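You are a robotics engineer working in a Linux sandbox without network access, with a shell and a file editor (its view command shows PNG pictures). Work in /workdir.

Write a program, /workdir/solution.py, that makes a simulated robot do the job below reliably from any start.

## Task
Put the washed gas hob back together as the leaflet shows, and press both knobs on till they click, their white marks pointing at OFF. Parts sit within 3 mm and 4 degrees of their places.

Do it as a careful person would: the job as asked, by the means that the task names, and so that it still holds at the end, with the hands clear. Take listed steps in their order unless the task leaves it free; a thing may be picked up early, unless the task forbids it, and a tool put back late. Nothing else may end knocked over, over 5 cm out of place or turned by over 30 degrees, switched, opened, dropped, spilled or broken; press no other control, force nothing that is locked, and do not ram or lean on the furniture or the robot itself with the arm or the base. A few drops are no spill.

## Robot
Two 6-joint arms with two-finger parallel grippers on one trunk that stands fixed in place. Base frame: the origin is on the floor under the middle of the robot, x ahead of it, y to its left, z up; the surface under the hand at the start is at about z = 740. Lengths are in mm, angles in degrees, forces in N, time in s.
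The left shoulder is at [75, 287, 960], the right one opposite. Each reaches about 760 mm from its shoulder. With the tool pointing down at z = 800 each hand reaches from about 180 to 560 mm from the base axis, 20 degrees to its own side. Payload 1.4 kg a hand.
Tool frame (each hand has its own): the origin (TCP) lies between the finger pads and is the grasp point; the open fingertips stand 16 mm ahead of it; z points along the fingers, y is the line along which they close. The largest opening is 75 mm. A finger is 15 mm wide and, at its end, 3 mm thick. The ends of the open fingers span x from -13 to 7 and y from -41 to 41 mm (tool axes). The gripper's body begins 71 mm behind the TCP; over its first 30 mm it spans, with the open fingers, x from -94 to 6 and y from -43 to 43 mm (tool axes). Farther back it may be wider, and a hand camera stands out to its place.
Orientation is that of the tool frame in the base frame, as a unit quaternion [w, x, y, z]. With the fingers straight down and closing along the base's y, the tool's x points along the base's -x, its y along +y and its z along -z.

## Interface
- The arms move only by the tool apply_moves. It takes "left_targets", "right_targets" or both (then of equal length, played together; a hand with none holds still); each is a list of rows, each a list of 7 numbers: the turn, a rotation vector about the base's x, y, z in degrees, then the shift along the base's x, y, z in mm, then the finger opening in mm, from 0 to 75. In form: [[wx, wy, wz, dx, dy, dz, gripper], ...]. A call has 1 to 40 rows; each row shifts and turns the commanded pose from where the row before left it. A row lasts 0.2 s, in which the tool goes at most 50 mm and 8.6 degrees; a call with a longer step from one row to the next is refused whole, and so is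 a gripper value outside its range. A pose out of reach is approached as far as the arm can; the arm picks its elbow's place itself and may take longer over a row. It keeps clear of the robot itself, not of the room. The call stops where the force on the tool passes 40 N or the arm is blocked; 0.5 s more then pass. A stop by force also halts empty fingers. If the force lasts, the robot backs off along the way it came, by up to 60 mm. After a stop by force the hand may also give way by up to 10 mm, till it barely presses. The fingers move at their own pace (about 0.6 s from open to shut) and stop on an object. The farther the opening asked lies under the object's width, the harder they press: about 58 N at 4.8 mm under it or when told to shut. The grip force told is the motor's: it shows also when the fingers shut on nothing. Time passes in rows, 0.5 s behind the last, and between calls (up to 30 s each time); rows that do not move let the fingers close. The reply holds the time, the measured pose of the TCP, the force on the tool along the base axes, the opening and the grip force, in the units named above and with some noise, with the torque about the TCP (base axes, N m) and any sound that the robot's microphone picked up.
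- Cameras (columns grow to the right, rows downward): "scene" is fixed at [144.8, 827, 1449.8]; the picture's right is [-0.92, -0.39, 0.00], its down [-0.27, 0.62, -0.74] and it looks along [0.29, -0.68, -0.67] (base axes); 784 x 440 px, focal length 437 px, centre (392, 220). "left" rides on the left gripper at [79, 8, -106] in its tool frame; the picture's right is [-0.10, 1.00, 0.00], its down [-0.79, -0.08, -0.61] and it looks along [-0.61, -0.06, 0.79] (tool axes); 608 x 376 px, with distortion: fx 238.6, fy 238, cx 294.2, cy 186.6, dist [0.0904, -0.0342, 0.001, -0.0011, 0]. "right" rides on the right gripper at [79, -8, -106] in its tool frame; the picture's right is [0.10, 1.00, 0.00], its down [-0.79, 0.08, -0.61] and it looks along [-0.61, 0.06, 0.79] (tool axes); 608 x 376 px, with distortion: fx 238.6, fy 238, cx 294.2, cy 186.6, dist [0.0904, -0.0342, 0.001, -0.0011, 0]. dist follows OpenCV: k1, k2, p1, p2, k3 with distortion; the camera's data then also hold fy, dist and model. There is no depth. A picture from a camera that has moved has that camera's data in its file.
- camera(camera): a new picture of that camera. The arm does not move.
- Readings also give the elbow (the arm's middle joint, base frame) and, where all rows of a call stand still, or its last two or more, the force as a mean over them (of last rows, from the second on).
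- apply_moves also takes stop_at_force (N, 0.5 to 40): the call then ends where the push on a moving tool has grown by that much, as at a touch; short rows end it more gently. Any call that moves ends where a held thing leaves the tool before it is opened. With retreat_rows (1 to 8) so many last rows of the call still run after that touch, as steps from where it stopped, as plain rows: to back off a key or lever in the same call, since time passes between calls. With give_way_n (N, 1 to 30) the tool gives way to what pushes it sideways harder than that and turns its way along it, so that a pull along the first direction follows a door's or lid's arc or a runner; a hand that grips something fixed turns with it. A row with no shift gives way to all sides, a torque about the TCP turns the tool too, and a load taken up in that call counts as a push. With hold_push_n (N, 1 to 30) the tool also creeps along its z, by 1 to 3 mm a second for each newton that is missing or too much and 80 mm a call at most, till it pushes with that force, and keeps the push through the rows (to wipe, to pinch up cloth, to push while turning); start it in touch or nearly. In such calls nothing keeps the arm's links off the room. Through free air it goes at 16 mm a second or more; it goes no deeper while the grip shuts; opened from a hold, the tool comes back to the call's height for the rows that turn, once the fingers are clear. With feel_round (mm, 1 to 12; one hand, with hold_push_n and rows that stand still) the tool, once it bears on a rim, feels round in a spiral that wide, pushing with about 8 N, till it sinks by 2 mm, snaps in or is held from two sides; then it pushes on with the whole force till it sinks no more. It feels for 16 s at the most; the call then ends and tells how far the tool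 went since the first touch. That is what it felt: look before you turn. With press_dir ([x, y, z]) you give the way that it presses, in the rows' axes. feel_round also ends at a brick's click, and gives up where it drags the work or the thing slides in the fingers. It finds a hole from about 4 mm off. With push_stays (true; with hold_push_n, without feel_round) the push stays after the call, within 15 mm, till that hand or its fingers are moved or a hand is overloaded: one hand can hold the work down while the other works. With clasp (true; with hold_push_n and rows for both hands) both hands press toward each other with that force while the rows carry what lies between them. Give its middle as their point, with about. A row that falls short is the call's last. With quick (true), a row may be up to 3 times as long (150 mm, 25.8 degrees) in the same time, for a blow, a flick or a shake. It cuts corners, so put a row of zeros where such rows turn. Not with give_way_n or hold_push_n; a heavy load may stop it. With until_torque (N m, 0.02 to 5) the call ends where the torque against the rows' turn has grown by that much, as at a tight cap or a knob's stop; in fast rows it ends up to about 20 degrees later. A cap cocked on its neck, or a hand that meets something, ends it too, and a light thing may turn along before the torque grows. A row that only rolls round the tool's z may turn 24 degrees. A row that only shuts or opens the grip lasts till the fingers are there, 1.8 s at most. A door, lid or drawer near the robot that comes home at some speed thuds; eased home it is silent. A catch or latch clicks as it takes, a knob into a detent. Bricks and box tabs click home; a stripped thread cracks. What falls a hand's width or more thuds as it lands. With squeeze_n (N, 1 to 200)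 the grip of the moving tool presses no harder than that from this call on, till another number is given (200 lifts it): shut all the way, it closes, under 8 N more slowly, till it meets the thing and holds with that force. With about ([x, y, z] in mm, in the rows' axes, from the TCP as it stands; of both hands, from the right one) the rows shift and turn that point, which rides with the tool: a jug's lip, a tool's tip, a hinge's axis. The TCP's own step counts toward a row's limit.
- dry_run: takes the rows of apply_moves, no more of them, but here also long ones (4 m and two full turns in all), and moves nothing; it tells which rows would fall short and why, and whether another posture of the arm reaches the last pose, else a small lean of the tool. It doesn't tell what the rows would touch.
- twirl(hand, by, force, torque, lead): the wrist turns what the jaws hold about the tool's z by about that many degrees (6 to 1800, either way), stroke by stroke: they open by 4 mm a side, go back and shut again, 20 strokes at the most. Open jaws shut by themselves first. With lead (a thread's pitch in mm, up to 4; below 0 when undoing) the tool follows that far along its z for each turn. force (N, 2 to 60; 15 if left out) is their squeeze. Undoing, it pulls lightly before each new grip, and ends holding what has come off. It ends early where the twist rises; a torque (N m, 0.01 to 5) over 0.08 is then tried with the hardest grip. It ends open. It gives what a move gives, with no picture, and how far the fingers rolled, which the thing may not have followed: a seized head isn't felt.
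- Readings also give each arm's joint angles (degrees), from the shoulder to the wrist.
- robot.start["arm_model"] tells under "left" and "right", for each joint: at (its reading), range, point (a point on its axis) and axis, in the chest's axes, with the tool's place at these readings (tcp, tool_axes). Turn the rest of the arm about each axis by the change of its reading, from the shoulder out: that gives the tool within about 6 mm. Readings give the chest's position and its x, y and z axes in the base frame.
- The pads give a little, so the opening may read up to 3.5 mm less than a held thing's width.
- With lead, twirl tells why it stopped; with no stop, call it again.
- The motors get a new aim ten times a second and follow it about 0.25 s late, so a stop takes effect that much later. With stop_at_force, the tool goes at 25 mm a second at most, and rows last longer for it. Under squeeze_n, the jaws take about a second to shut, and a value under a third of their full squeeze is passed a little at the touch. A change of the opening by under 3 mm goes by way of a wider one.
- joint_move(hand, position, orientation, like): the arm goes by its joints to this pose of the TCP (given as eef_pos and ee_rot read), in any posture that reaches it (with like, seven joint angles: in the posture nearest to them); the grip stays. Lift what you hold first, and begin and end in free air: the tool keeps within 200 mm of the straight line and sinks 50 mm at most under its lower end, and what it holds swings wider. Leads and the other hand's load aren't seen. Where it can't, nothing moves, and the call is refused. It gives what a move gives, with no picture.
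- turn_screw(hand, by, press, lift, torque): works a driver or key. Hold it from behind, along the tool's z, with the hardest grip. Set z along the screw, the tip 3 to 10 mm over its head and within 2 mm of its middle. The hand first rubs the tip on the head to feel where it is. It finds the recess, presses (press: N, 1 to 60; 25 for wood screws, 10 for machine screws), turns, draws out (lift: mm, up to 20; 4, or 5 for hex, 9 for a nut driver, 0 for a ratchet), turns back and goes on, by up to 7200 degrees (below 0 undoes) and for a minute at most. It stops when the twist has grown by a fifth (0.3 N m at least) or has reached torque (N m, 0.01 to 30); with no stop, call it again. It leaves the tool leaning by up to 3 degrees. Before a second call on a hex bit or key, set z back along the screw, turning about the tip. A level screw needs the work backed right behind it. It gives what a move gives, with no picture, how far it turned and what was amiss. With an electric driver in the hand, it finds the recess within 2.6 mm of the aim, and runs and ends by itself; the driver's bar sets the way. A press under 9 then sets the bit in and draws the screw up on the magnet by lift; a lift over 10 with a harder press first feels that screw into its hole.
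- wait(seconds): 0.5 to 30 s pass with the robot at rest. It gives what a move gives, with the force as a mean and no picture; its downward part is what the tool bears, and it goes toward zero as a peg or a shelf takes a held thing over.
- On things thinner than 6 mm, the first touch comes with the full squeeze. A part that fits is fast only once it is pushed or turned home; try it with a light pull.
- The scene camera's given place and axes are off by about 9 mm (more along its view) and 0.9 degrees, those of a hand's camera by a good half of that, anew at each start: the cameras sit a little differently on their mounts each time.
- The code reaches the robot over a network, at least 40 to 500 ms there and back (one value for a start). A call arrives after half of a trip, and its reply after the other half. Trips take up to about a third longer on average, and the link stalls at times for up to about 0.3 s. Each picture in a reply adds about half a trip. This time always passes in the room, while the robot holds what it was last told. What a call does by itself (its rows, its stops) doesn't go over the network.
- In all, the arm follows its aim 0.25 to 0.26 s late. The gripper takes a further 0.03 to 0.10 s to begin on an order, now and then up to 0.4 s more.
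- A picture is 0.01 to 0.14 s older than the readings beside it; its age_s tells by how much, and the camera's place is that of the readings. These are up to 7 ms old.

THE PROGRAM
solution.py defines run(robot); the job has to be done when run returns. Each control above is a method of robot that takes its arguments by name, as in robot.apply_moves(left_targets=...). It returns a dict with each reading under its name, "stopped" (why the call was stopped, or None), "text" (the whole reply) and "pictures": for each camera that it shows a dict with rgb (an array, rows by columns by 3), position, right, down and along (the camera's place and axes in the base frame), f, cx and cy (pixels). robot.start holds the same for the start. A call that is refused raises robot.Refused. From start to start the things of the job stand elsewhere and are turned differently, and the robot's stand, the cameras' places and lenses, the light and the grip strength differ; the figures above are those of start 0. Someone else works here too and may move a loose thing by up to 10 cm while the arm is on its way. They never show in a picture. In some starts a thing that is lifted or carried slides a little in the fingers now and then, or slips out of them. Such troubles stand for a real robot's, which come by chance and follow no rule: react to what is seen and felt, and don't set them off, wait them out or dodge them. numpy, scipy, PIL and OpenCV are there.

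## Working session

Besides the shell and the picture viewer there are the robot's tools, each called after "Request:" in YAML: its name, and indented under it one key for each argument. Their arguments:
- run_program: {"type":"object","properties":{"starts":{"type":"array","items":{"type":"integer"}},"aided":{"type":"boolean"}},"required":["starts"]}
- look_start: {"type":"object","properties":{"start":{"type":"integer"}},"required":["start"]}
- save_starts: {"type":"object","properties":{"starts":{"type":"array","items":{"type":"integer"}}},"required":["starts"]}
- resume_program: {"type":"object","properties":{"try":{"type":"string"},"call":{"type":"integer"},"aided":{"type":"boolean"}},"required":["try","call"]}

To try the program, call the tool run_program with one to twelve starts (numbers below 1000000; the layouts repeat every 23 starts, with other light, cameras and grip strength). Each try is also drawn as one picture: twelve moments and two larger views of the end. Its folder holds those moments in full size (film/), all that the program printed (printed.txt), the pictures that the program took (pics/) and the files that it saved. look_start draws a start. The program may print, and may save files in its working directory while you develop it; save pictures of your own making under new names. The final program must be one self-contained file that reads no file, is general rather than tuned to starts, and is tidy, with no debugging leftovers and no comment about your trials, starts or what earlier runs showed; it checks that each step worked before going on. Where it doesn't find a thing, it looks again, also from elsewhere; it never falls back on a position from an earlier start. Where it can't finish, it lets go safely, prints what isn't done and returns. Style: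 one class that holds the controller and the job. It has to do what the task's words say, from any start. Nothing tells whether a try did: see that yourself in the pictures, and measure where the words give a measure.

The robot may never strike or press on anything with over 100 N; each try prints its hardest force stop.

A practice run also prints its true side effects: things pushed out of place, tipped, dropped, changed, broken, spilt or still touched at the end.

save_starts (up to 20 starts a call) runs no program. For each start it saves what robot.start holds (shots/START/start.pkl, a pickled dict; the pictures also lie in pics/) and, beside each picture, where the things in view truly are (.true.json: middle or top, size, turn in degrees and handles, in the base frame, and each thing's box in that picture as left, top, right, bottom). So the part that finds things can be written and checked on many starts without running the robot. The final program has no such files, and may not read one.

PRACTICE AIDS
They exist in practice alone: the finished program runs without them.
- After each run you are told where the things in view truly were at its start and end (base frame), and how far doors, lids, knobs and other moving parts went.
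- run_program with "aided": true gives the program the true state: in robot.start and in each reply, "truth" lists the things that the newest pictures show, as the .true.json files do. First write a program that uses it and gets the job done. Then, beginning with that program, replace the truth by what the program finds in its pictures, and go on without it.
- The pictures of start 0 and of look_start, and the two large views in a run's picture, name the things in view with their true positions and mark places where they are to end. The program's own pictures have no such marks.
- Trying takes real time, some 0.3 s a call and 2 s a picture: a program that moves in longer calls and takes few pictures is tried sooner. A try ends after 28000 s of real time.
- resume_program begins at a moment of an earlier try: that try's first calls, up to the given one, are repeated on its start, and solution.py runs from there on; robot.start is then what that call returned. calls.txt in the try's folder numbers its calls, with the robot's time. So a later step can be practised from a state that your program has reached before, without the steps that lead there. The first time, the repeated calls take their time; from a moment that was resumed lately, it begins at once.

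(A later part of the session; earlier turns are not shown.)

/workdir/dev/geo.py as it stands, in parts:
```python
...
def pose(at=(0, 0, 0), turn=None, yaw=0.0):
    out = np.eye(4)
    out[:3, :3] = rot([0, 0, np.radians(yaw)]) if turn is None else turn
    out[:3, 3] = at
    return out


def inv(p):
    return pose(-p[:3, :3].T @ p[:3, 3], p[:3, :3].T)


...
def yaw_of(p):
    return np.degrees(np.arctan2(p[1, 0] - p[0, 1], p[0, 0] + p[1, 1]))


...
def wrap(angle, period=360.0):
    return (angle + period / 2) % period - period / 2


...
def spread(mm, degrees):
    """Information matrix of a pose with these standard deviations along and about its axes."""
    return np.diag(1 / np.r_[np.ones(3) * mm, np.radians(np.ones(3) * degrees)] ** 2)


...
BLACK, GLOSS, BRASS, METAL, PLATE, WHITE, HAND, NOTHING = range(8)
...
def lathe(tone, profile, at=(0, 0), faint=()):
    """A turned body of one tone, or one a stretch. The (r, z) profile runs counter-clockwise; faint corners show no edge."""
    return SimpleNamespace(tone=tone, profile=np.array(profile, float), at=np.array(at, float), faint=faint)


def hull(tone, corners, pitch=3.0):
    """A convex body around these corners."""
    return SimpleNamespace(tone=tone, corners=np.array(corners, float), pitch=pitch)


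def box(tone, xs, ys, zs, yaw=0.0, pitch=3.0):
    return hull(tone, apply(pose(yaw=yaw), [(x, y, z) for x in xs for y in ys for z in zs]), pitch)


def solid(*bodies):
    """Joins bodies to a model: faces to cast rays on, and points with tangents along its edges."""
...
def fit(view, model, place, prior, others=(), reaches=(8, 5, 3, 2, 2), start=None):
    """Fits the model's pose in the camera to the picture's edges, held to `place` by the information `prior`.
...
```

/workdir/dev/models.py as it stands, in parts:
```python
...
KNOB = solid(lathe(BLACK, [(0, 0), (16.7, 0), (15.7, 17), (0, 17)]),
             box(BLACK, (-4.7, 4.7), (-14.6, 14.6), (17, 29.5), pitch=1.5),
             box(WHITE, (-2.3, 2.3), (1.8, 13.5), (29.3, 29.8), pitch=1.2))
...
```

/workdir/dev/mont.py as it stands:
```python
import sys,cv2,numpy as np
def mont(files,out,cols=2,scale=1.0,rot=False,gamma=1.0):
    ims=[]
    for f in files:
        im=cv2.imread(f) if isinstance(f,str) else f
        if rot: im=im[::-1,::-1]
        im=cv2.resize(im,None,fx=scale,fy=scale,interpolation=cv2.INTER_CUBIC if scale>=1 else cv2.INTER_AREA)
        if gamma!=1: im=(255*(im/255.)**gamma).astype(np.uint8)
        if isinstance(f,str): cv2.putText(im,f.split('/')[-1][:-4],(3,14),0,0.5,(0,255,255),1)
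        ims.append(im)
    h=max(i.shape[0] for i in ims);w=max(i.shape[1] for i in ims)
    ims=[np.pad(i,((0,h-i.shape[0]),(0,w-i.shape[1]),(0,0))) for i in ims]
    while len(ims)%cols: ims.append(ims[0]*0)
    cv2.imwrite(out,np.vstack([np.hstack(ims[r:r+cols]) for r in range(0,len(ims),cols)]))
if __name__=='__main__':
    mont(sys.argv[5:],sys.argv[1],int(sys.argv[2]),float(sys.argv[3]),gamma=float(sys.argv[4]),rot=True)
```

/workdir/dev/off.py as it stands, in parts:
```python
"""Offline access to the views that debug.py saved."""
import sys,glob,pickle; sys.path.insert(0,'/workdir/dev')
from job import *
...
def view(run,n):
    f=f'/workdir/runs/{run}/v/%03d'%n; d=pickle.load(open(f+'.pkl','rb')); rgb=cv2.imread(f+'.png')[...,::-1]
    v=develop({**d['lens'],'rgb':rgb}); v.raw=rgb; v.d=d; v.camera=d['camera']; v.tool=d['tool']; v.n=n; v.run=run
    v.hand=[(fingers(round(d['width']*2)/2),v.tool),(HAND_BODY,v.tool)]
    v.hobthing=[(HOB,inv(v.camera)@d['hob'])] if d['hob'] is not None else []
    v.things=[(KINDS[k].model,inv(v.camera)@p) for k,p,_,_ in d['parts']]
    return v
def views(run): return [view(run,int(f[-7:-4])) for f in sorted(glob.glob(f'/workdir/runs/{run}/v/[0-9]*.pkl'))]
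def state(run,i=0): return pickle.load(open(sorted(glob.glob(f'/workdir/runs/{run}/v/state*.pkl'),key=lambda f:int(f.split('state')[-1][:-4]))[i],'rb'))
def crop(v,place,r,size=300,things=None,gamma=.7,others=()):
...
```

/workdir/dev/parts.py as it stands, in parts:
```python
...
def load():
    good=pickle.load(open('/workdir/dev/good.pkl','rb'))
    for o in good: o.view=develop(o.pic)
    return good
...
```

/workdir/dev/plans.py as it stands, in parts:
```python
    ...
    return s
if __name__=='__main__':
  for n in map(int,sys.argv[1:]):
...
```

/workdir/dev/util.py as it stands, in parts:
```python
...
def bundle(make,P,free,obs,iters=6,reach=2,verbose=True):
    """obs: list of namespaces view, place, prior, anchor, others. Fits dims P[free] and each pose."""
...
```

```bash
cd /workdir; W=150 dev/lg 020_start17 288 323 "look|bias.*xx"; echo; W=150 dev/lg 023_start8 376 401 "look"
```

```text
288 fingers 0 32.0 moved [-1.1 1.7 -2.2]
289 drive [-1.2 -0.6 25.1] err [-0.8 3.8 -2.6] bias [-0. -0.3 -0. -0. 0. -0.1]
290 load q 0.72 0.76 [0 0.4 0.2 | 0.2 0 0.3] 
290 PUT hob knob True
291 cross left [302. 184.2 858.7] err [-2.6 1.6 -1.4]
292 load q 0.75 0.00 [0.1 0.3 0.3 | -0.5 0.3 -0.1] off [-1.3 -2.9 36.9 | -0.8 0.8 -0.4]
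293 drive [5.9 -2.8 -16.1] err [1.7 -0.6 1.8] bias [-0. -0.3 0.2 -0.1 0. -0.1]
294 load q 0.78 0.00 [0.1 0.3 0.3 | -0.4 0.3 -0.2] off [3.0 5.7 23.0 | 1.8 -1.2 -0.1]
294 trim [-1.2 0.4] 0.1
295 drive [-1. 0.8 0.3] err [0.5 -0.6 -0.3] bias [-0. -0.3 0.2 0. 0. -0.1]
296 load q 0.80 0.00 [0.1 0.3 0.3 | -0.5 0.3 0.0] off [2.8 5.3 23.0 | 1.7 -1.2 0.1]
296 trim [-0.9 0.3] -0.1
297 drive [-0.8 0.6 0.2] err [-0.9 -0.3 0.1] bias [-0. -0.3 0.2 -0.1 0. -0.1]
298 load q 0.71 0.00 [0.1 0.3 0.3 | -0.5 0.2 -0.1] off [2.4 3.8 23.3 | 1.4 -1.1 0.1]
299 press [-5.4 2.3 -25.] err [2.9 -0.9 1.] bias [-0. -0.3 0.2 -0.1 0. -0.1] F [0.7 0.1 3.3]
300 load q 0.58 0.72 SLID [-0.7 -2.4 1.6 | -4.8 1.5 0.4] off [-0.6 -2.4 0.5 | -4.8 1.2 0.5]
307 PRESSED False [0.28, -0.19, 20.48]
308 drive [-0.8 -0.7 37.5] err [-0.8 0.9 -0.8] bias [-0. -0.3 0.2 -0.2 -0.1 -0.1]
309 load q 0.62 0.00 [0 0 0 | 0 0 -0.1] off [-1.5 -0.8 32.2 | -0.3 0.4 -0.1]
310 drive [4.4 -2.6 -11.3] err [0.7 -1.3 1.7] bias [-0. -0.3 0.4 -0.4 -0.1 -0.1]
311 load q 0.62 0.00 [0.1 0.1 0.1 | 0 -0.1 -0.1] off [3.5 4.6 23.0 | 1.6 -1.3 -0.2]
311 trim [-0.2 0.9] 0.2
312 drive [-0.6 0. 0.1] err [0.2 0.9 0.] bias [-0. -0.3 0.4 -0.4 -0. -0.1]
313 load q 0.62 0.00 [0.1 0.1 0.1 | 0 -0.1 -0.2] off [2.7 4.3 23.1 | 1.7 -1.1 -0.3]
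314 press [-5.2 2.9 -24.9] err [0.5 -0.9 2.6] bias [-0. -0.3 0.4 -0.4 -0. -0.1] F [-0.4 0.3 2.9]
315 load q 0.69 0.00 [-0.1 -0.1 0.1 | -0.1 0.2 0.1] off [-0.5 -1.5 1.0 | -0.6 0.4 0.0]
319 REPLY ['heard: snap']
319 PRESSED True [0.06, -0.76, 12.22]
321 fingers 47 46.8 moved [-0. 0.1 0.]
322 drive [-0.5 -0.6 49.5] err [-1.7 1.4 -2.] bias [0. -0.1 -0.2 -0. 0. 0.]
323 examine hob knob q 0.70 share 0.70 n 86 [-0.1 -0.1 -0.1 | 0 0 0.1]
323 examine hob knob q 0.76 share 0.76 n 107 [0 -3.3 2.4 | -3.8 -1.0 -0.2]
323 examine hob knob q 0.76 share 0.76 n 106 [0 -3.3 2.4 | -3.8 -0.9 -0.2]
323 examine hob knob q 0.74 share 0.74 n 104 [0 -3.3 2.4 | -3.8 -0.9 -0.2]
323 SEATED hob knob True [-0.1 -0.1 -0.1 | 0 0 0.1]
323 INSTALL hob knob 1
323 PLAN hob knob right grip (0, 0, 0) tilt 11 az 12 -> 66 cost 1.2 final [321.8 -0.7 800.] 0.2s

377 cross right [529.4 -111.7 859.2] err [1.7 0.5 3.2]
378 load q 0.65 0.72 [-0.5 0.6 1.4 | 0.4 -0.9 0.3] off [0.7 2.0 42.2 | 1.1 -0.3 0.2]
379 drive [0.4 0.9 -21.1] err [1.9 1.3 2.] bias [0.1 -0.3 0.4 -0.3 -0. -0.]
380 load q 0.63 0.71 [-0.5 0.5 1.4 | 0.4 -0.9 0.3] off [-2.1 3.9 23.0 | 1.1 0.5 -0.2]
380 trim [-1.4 -1.1] 0.2
381 drive [-0.9 -2.1 -0.2] err [-2.4 0.5 0.6] bias [0.1 -0.3 0.4 -0.5 -0. -0.1]
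382 load q 0.64 0.76 SLID [-0.2 0.4 1.5 | -0.5 -1.6 0.6] off [-0.3 0.1 23.2 | -0.5 -0.7 0.4]
382 trim [2.5 0.7] -0.4
383 drive [2.5 0. 0.2] err [1. 0.9 -0.8] bias [0.1 -0.3 0.4 -0.3 0. -0.1]
384 load q 0.74 0.00 [0 0 0 | 0.2 0 0.1] off [-1.1 4.0 22.5 | 0.6 -0.6 0.1]
384 trim [-1.6 -0.1] -0.1
385 drive [-1.4 -0.2 -0.2] err [-1.4 -0.7 -2.2] bias [0.1 -0.3 0.4 -0.2 0.1 -0.1]
386 load q 0.75 0.00 [0 0 0 | -0.1 0 -0.0] off [0.3 1.4 20 | -0.2 -0.9 -0.0]
386 trim [0.4 1.] 0.0
387 drive [0.5 0.9 0.1] err [1.8 0.8 0.2] bias [0.1 -0.3 0.4 -0. 0. -0.1]
388 load q 0.76 0.00 [0 0 0 | 0 0 0.1] off [-1.5 3.7 20.2 | 0.3 -0.4 0.1]
388 trim [-1.8 -0.7] -0.1
389 drive [-1.7 -0.6 -0.2] err [-1.3 -0.2 -0.3] bias [0.1 -0.3 0.4 -0.1 0. -0.1]
390 load q 0.73 0.00 [0 0 0 | -0.1 -0.1 -0.1] off [-0.4 0.5 19.8 | -0.4 -0.8 0.0]
390 trim [1.2 0.3] -0.0
391 drive [1.2 0.5 0.1] err [-0.9 -0.1 -1.2] bias [0.1 -0.3 0.4 -0.1 0. -0.1]
392 load q 0.75 0.00 [0 0 0 | -0.2 -0.1 -0.1] off [-0.9 0.7 18.8 | -0.4 -0.6 0.1]
393 press [-1.8 -0.7 -20.5] err [0.1 -0.4 2.6] bias [0.1 -0.3 0.4 -0.1 0. -0.1] F [-1.2 -0.8 3.2]
394 load q 0.63 0.65 [0 0 -0.1 | 0 -0.1 0.2] off [0.7 -1.0 0.9 | -0.8 -1.3 0.2]
397 REPLY ['heard: snap']
397 PRESSED True [1.4, 0.74, 11.6]
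399 fingers 47 47.1 moved [-0.1 -0. 0.1]
400 drive [-0.8 1.5 49.7] err [-3.2 -3.3 -2.8] bias [0.1 -0.2 0.1 -0.1 0. -0.1]
401 examine hob knob q 0.95 share 0.95 n 138 [0.1 -0.1 0.1 | -0.1 -0.2 0.1]
401 examine hob knob q 0.96 share 0.96 n 139 [0.6 -0.4 0.4 | -0.7 -0.8 0.7]
401 examine hob knob q 0.96 share 0.96 n 139 [0.6 -0.4 0.4 | -0.7 -0.8 0.7]
401 examine hob knob q 0.96 share 0.96 n 139 [0.6 -0.4 0.4 | -0.7 -0.9 0.7]
401 SEATED hob knob True [0.1 -0.1 0.1 | -0.1 -0.2 0.1]
401 RECOVER left None 47.5
```

```bash
cd /workdir; cat > dev/fitknob.py <<'E'
import sys; sys.path.insert(0,'/workdir/dev')
from off import *
obs=[]
for run in ('019_start3','020_start3','020_start17','020_start8','023_start8'):
    for f in sorted(glob.glob(f'/workdir/runs/{run}/v/[0-9]*.pkl')):
        d=pickle.load(open(f,'rb'))
        for j,(k,p,held,seat) in enumerate(d['parts']):
            if k!=7 or held: continue
            c=inv(d['camera'])@p
            if np.linalg.norm(c[:3,3])<230 and c[2,3]>60 and abs(c[0,3]/c[2,3])<.9 and -.6<c[1,3]/c[2,3]<.5:
                v=view(run,int(f[-7:-4])); oth=v.hand+v.hobthing+[t for i,t in enumerate(v.things) if i!=j]
                pr=spread((4,4,.6),(.3,.3,6)); r=fit(v,KNOB,c,pr,oth,(4,3,2,2))
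                T=[t for t in d['truth'] or [] if t['name']=='hob knob' and np.linalg.norm(np.array(t['centre'][:2])-p[:2,3])<25]
                if r.share>.6 and r.count>70 and T: obs.append(SimpleNamespace(view=v,place=r.place,anchor=c,prior=pr,others=oth,truth=T[0],j=j,seat=p[2,3]>770))
print(len(obs))
HY={'3':-95,'17':-84,'8':-90}
def report():
    by={}
    for o in obs:
        y=yaw_of(o.view.camera@o.place)-yaw_of(o.view.d['hob']); by.setdefault((o.view.run,o.j,o.seat),[]).append(wrap(y-(o.truth['yaw']-HY[o.view.run.split('start')[1]])))
    for k,v in by.items(): print(k,np.round(v,1)[:12])
def make(P):
    P=SimpleNamespace(**P)
    return solid(lathe(BLACK,[(0,0),(P.r0,0),(P.r1,P.h1),(0,P.h1)]),
      hull(BLACK,[(a*w,b*l,z) for a in(1,-1) for b in(1,-1) for w,l,z in((P.w,P.l,P.h1),(P.w,P.l,P.h2))],1.5),
      box(WHITE,(-P.mw,P.mw),(P.y0,P.y1),(P.h2-.2,P.h2+.3),pitch=1.2))
P=dict(r0=16.7,r1=15.7,h1=17,w=4.7,l=14.6,h2=29.5,mw=2.3,y0=1.8,y1=13.5)
if __name__=='__main__':
    sub=obs[::2]
    P=bundle(make,P,list(P),sub,iters=6); bundle(make,dict(P),['r0'],obs,iters=1,verbose=False); report()
    best=sorted(obs,key=lambda o:o.place[2,3])[:24:2]; m=make(P)
    cv2.imwrite('/tmp/p.png',np.vstack([np.hstack([crop(o.view,o.place@pose((0,0,15)),24,260,[(m,o.place)] if k else None,others=o.others) for o in best[i:i+6]]) for i in(0,6) for k in(0,1)]))
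E
time python3 dev/fitknob.py
```

```text
63
rms 0.26 r0=16.86(0.02) r1=15.73(0.02) h1=17.32(0.06) w=4.60(0.03) l=14.67(0.03) h2=29.71(0.03) mw=2.13(0.02) y0=2.01(0.04) y1=13.53(0.05) shares 0.97 0.92 0.80 0.75 0.95 0.83 0.99 0.89 0.91 0.80 0.98 0.93 0.93 1.00 0.93 1.00 1.00 0.99 0.96 0.99 0.93 0.82 1.00 0.96 0.83 0.95 0.95 0.93 0.87 0.99
('019_start3', 3, np.False_) [0.1 0.4]
('019_start3', 5, np.False_) [ 0.6 -0.6 -1.1 -1.4]
('019_start3', 5, np.True_) [-0.1]
('020_start3', 6, np.False_) [-0.2  0.5 -0.3  0.1 -1.  -1.7]
('020_start3', 1, np.False_) [-1.  -0.8  0.2  0.9  0.6]
('020_start3', 1, np.True_) [1.3]
('020_start3', 6, np.True_) [-1.7]
('020_start17', 4, np.False_) [0.5 1.1 1.2 2.  1.2 2.  1.7]
('020_start17', 1, np.False_) [0.7]
('020_start17', 1, np.True_) [0.2]
('020_start17', 4, np.True_) [1.5]
('020_start8', 3, np.False_) [1.3 1.1 2. ]
('020_start8', 4, np.False_) [-0.7 -0.6 -0.7 -0.4 -0.6 -1.  -0.5 -0.6 -1. ]
('020_start8', 2, np.False_) [0.9 0.8]
('023_start8', 3, np.False_) [ 1.   0.5  0.1  1.1 -0.8  1.   1.3  0.9  1.3]
('023_start8', 4, np.False_) [ 1.   1.9  1.9  1.8  1.9 -0.2 -1.6 -1.9]
('023_start8', 4, np.True_) [0.1]
('023_start8', 3, np.True_) [1.9]
real	0m12.306s
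user	0m10.761s
sys	0m0.616s
```

View /tmp/p.png

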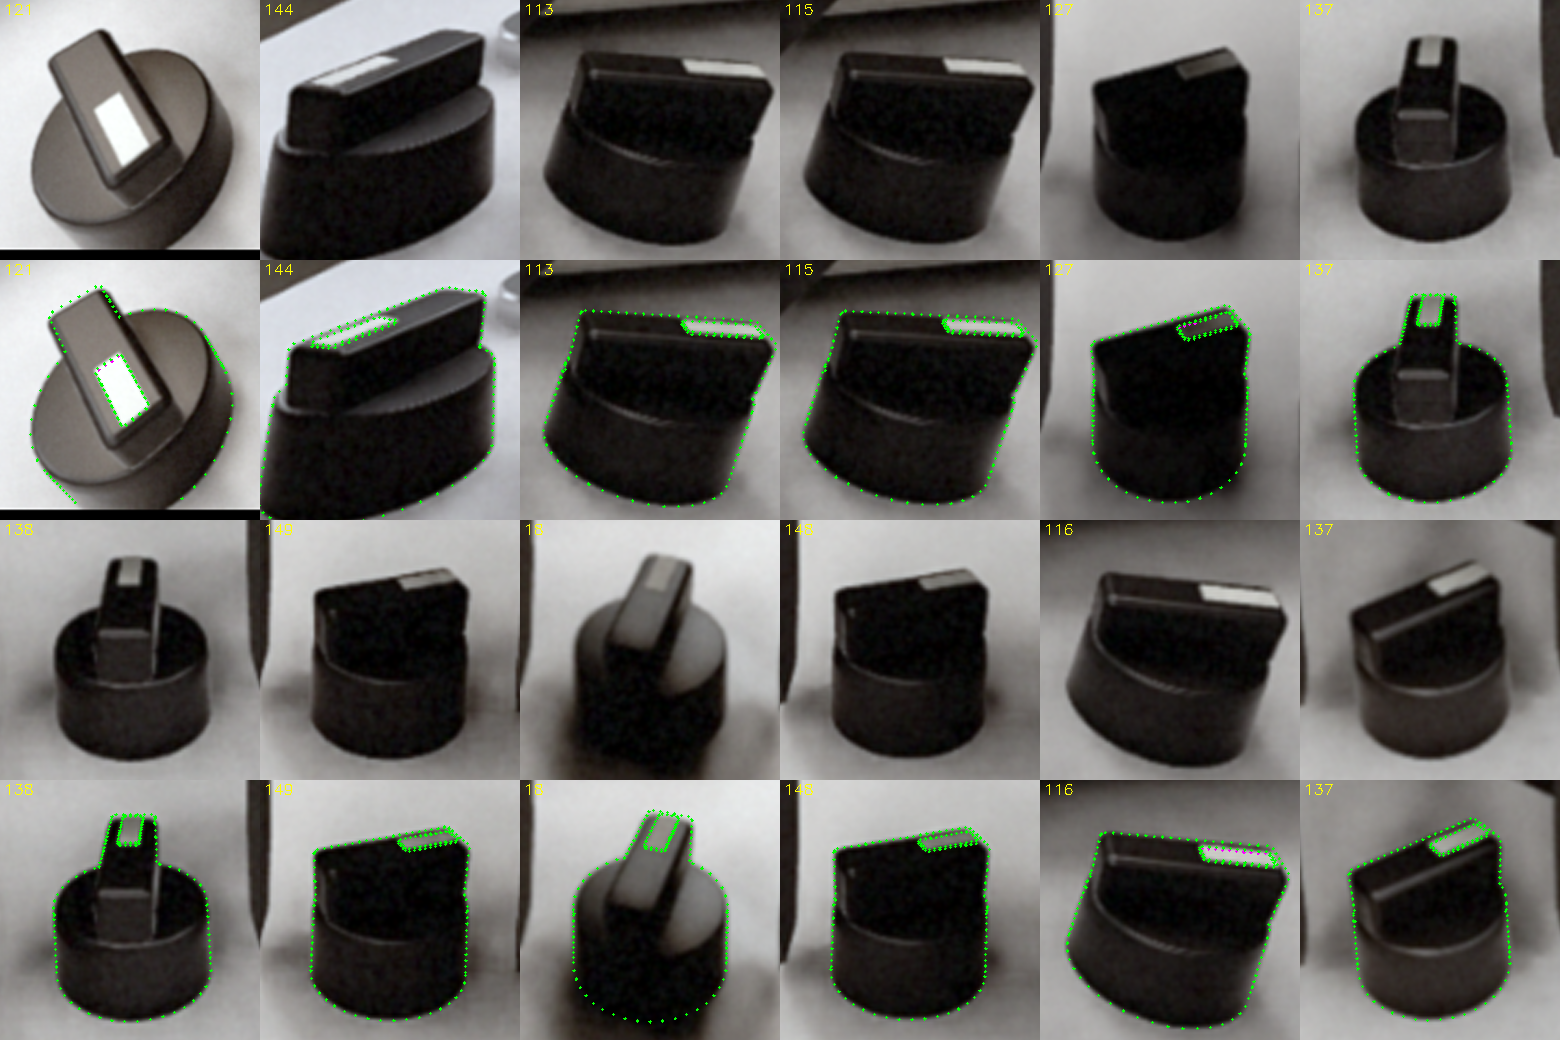

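```bash
cd /workdir; cat > /tmp/k2.py <<'E'
import sys; sys.path.insert(0,'/workdir/dev')
from fitknob import *
def make(P):
    P=SimpleNamespace(**P); c=P.c
    return solid(lathe(BLACK,[(0,0),(P.r0,0),(P.r1,P.h1),(0,P.h1)]),
      hull(BLACK,[(a*w,b*l,z) for a in(1,-1) for b in(1,-1) for w,l,z in((P.w,P.l-c,P.h1),(P.w-c,P.l,P.h1),(P.w,P.l-c,P.h2-c),(P.w-c,P.l,P.h2-c),(P.w-c,P.l-c,P.h2))],1.5),
      box(WHITE,(-P.mw,P.mw),(P.y0,P.y1),(P.h2-.6,P.mz),pitch=1.2))
P=dict(r0=16.86,r1=15.73,h1=17.3,w=4.95,l=15,h2=29.9,c=1.0,mw=2.13,y0=2.,y1=13.5,mz=30.1)
P=bundle(make,P,list(P),obs,iters=8); report()
E
python3 /tmp/k2.py
```

```text
63
rms 0.22 r0=16.86(0.02) r1=15.72(0.02) h1=17.35(0.05) w=5.35(0.02) l=14.94(0.02) h2=29.83(0.03) c=1.22(0.03) mw=2.15(0.01) y0=1.89(0.03) y1=13.66(0.04) mz=30.00(0.03) shares 0.99 0.91 0.92 0.80 0.80 0.83 0.77 0.98 0.94 0.98 0.99 0.99 0.98 0.91 0.92 0.98 0.91 0.81 0.81 0.78 0.98 0.97 0.93 0.96 0.89 0.71 1.00 0.91 0.92 0.98
('019_start3', 3, np.False_) [ 0.  -0.4]
('019_start3', 5, np.False_) [ 1.   0.6  0.  -0.1]
('019_start3', 5, np.True_) [0.5]
('020_start3', 6, np.False_) [-0.5 -0.3 -0.6  0.4 -0.4 -0.6]
('020_start3', 1, np.False_) [-0.6 -0.5 -0.1  0.  -0.3]
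('020_start3', 1, np.True_) [1.2]
('020_start3', 6, np.True_) [-1.]
('020_start17', 4, np.False_) [0.2 0.5 0.3 0.6 0.7 0.8 0.9]
('020_start17', 1, np.False_) [0.]
('020_start17', 1, np.True_) [0.3]
('020_start17', 4, np.True_) [0.7]
('020_start8', 3, np.False_) [0.4 1.2 1.4]
('020_start8', 4, np.False_) [-0.6 -0.5 -0.5 -0.3 -0.5 -0.7 -0.5 -0.8 -0. ]
('020_start8', 2, np.False_) [0.3 1.1]
('023_start8', 3, np.False_) [ 0.6  0.9  0.6  1.  -0.3  0.1  0.3  0.5  0.4]
('023_start8', 4, np.False_) [ 0.3  1.7  1.2  1.3  1.1 -0.3 -0.3 -0.9]
('023_start8', 4, np.True_) [0.2]
('023_start8', 3, np.True_) [1.]
```

```bash
cd /workdir; ls; ls dev runs; wc -l dev/*.py
```

```text
dev
pics
runs
shots
solution.py
start0
dev:
__pycache__
arm.py
build.py
debug.py
ed.py
fitfinger.py
fitfinger2.py
fithob.py
fithob2.py
fitknob.py
geo.py
good.pkl
hobP.pkl
job.py
kin.py
kincal.py
kincal2.py
lg
models.py
mont.py
off.py
parts.py
partsP.pkl
plans.py
solution_v1.py
usedev.sh
util.py

runs:
002_start1
004_start17
005_start17
006_start11
006_start18
007_start21
008_start21
008_start3
009_start3
010_start3
011_start3
012_start3
013_start3
014_start3
015_start3
016_start3
017_start3
018_start3
019_start3
020_start17
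020_start3
020_start8
021_start1
021_start21
021_start8
022_start8
023_start8
   123 dev/arm.py
    11 dev/build.py
    98 dev/debug.py
     7 dev/ed.py
    36 dev/fitfinger.py
    11 dev/fitfinger2.py
    56 dev/fithob.py
    11 dev/fithob2.py
    32 dev/fitknob.py
   356 dev/geo.py
   686 dev/job.py
    30 dev/kin.py
    49 dev/kincal.py
    36 dev/kincal2.py
   104 dev/models.py
    16 dev/mont.py
    24 dev/off.py
    40 dev/parts.py
    35 dev/plans.py
  1277 dev/solution_v1.py
    53 dev/util.py
  3091 total
```

```bash
cd /workdir; cat dev/models.py
```

```text
from geo import *
# ---------------------------------------------------------------- the hob and its parts

TABLE, PLATE_HEIGHT = 740.0, 51.0
HOB_HALF = np.array([190.0, 122.5])

# The hob's frame: the origin in the middle of its plate, x to the right and y to the back, as in the leaflet.
BURNERS = [(-93.0, 36.0), (93.0, 36.0)]
SPINDLES = [(-93.0, -86.0), (93.0, -86.0)]
SOCKETS = np.array([(x + 66 * i, y + 66 * j) for x, y in BURNERS for i, j in ((1, 1), (-1, 1), (-1, -1), (1, -1))])
HOB = solid(box(PLATE, (-187, 187), (-120, 120), (-39, 0), pitch=9),
            *[lathe(METAL, [(24, 0), (24, 17.5), (22.5, 19), (bore + 1, 19), (bore, 18), (bore, 0)], at, (2, 3, 5))
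              for at, bore in zip(BURNERS, (16.2, 11.55))],
            *[lathe(BLACK, [(9.3, 0), (9.3, 6.4), (5.1, 6.4), (5.1, 0)], at) for at in SOCKETS],
            *[lathe([METAL, METAL, BRASS, BRASS], [(12.4, 0), (11, 7), (3, 7), (3, 21.7), (0, 21.7)], at)
              for at in SPINDLES])

RING = solid(lathe([BLACK, BLACK, GLOSS, BLACK, GLOSS, BLACK],
                   [(25.1, 0), (51.7, 0), (56, 16), (52.8, 16), (48.9, 3), (25.1, 3), (25.1, 0)], faint=(6,)))
BEZEL = solid(lathe(METAL, [(13, 0), (20, 0), (19, 9), (13, 9), (13, 0)], faint=(0,)))
KNOB = solid(lathe(BLACK, [(0, 0), (16.7, 0), (15.7, 17), (0, 17)]),
             box(BLACK, (-4.7, 4.7), (-14.6, 14.6), (17, 29.5), pitch=1.5),
             box(WHITE, (-2.3, 2.3), (1.8, 13.5), (29.3, 29.8), pitch=1.2))
SUPPORT = solid(*[body for yaw in range(0, 360, 90) for body in (
    box(BLACK, (-69.6, 69.6), (62.3, 69.6), (25.4, 33.6), yaw, pitch=4),
    box(BLACK, (-3, 3), (34.6, 69.3), (35.3, 49.5), yaw),
    lathe(BLACK, [(0, 0), (2.5, 0), (3.9, 2), (3.9, 25.4)], apply(pose(yaw=yaw), (66, 66, 0))[:2], faint=(3,)))])


def crown(radius, spigot, bore):
    return solid(lathe(BRASS, [(bore, 0), (spigot, 0), (spigot, 8.2), (radius, 8.2), (radius, 19), (bore, 19), (bore, 0)],
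                       faint=(0, 2)))


def cap(radius, spigot):
    return solid(lathe(BLACK, [(0, 0), (spigot, 0), (spigot, 7.1), (radius, 7.1), (radius, 14.8), (.6 * radius, 15.8),
                               (0, 16.5)], faint=(2, 5)))


def kind(name, model, weight, seats, level, engage, width, tip, grips=((0, 0, 0),), period=0):
    """One kind of part, with its weight in newtons.

    seats, level: where its underside belongs, in the hob's frame.
    engage: how far above that it first meets its seat.
    width, tip, grips: its width between the fingers, how high the fingertips stand over its underside,
        and the spots where it can be gripped (ahead and to the left of its middle, as the hand faces; the hand's roll).
    period: the turn after which it looks the same; 0 for a round part.
    """
    return SimpleNamespace(name=name, model=model, weight=weight, seats=[pose((*at, level)) for at in seats],
                           engage=engage, width=width, tip=tip, grips=grips, period=period, height=model.points[:, 2].max(),
                           radius=np.hypot(*model.points[:, :2].T).max(), brass="crown" in name,
                           opening=min(width + (22 if width > 10 else 16), 75))


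KINDS = [
    kind("drip ring", RING, 0.6, BURNERS, 0, 19, 3.5, 5.5, grips=((0, 51.4, -15), (0, -51.4, 15))),
    kind("large burner crown", crown(29, 15.2, 12.7), 1.0, BURNERS[:1], 11, 8, 58, 7),
    kind("small burner crown", crown(22, 10.5, 8.4), 0.6, BURNERS[1:], 11, 8, 44, 9.7),
    kind("large burner cap", cap(29.3, 12), 1.2, BURNERS[:1], 23, 7, 59, 7.8),
    kind("small burner cap", cap(22.3, 7.6), 0.6, BURNERS[1:], 23, 7, 45, 7.8),
    kind("pan support", SUPPORT, 2.4, BURNERS, 0, 6.5, 6, 32, grips=((-47, 0, 0),), period=90),
    kind("knob bezel", BEZEL, 0.2, SPINDLES, 0, 7, 40, 1.5),
    kind("hob knob", KNOB, 0.3, SPINDLES, 9, 13, 33, 5, period=360),
]


def hob_guesses(view, camera, others):
    """Poses of the hob in the camera that would explain eight dark spots as its sockets."""
    spots = dark_spots(view, others)
    rays = np.c_[spots, np.ones(len(spots))] @ camera[:3, :3].T
    flat = (rays[:, 0] + 1j * rays[:, 1]) * (camera[2, 3] - TABLE - PLATE_HEIGHT) / np.maximum(-rays[:, 2], .05)
    sockets, matches = SOCKETS @ [1, 1j], {}
    for i, j in np.argwhere(np.abs(np.abs(flat[:, None] - flat) - 135) < 35):
        for k in range(4):
            laid = flat[i] + (sockets - sockets[k]) * (flat[j] - flat[i]) / (sockets[(k + 1) % 4] - sockets[k])
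            gaps = np.abs(laid[:, None] - flat)
            nearest = tuple(np.where(gaps.min(1) < 20, gaps.argmin(1), -1))
            matches[nearest] = max(np.maximum(1 - (gaps.min(1) / 25) ** 2, 0).sum(), matches.get(nearest, 0))
    guesses = []
    for nearest in map(np.array, sorted(matches, key=matches.get, reverse=True)[:4]):
        if (nearest >= 0).sum() >= 4:
            points = np.c_[SOCKETS, np.full(8, 4.0)][nearest >= 0]
            _, turn, at = cv2.solvePnP(points, spots[nearest[nearest >= 0]], np.eye(3), None, flags=cv2.SOLVEPNP_SQPNP)
            guess = pose(at.ravel(), rot(turn.ravel()))
            guesses += [guess, guess @ pose((0, 2 * BURNERS[0][1], 0), yaw=180)]
    return guesses


def colour_fits(view, kind, place, others):
    """Whether the picture shows this kind's colour where the part would be."""
    if kind.model is SUPPORT:
        return True
    steps = np.linspace(-1.5, 1.5, 21) * kind.radius
    p = apply(place, [(x, y, kind.height / 2) for x in steps for y in steps])
    xy = p[:, :2] / np.maximum(p[:, 2:], 1)
    xy = xy[in_frame(view, pixels(view, xy))]
    own, other = cast_all([(kind.model, place)], xy)[0], cast_all(others, xy)[0]
    if (own < other).sum() < 5 or np.isinf(own).sum() < 5:
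        return False
    rgb = sample(view.rgb, pixels(view, xy)[None])[0]
    red, green, blue = np.median(rgb[own < other], axis=0) / np.percentile(rgb[np.isinf(own)], 70, axis=0)
    if kind.model is BEZEL and green < .4 or kind.model is KNOB and green > .55:
        return False
    return kind.brass == (red - blue > .16 * (red + blue) + .03)
```

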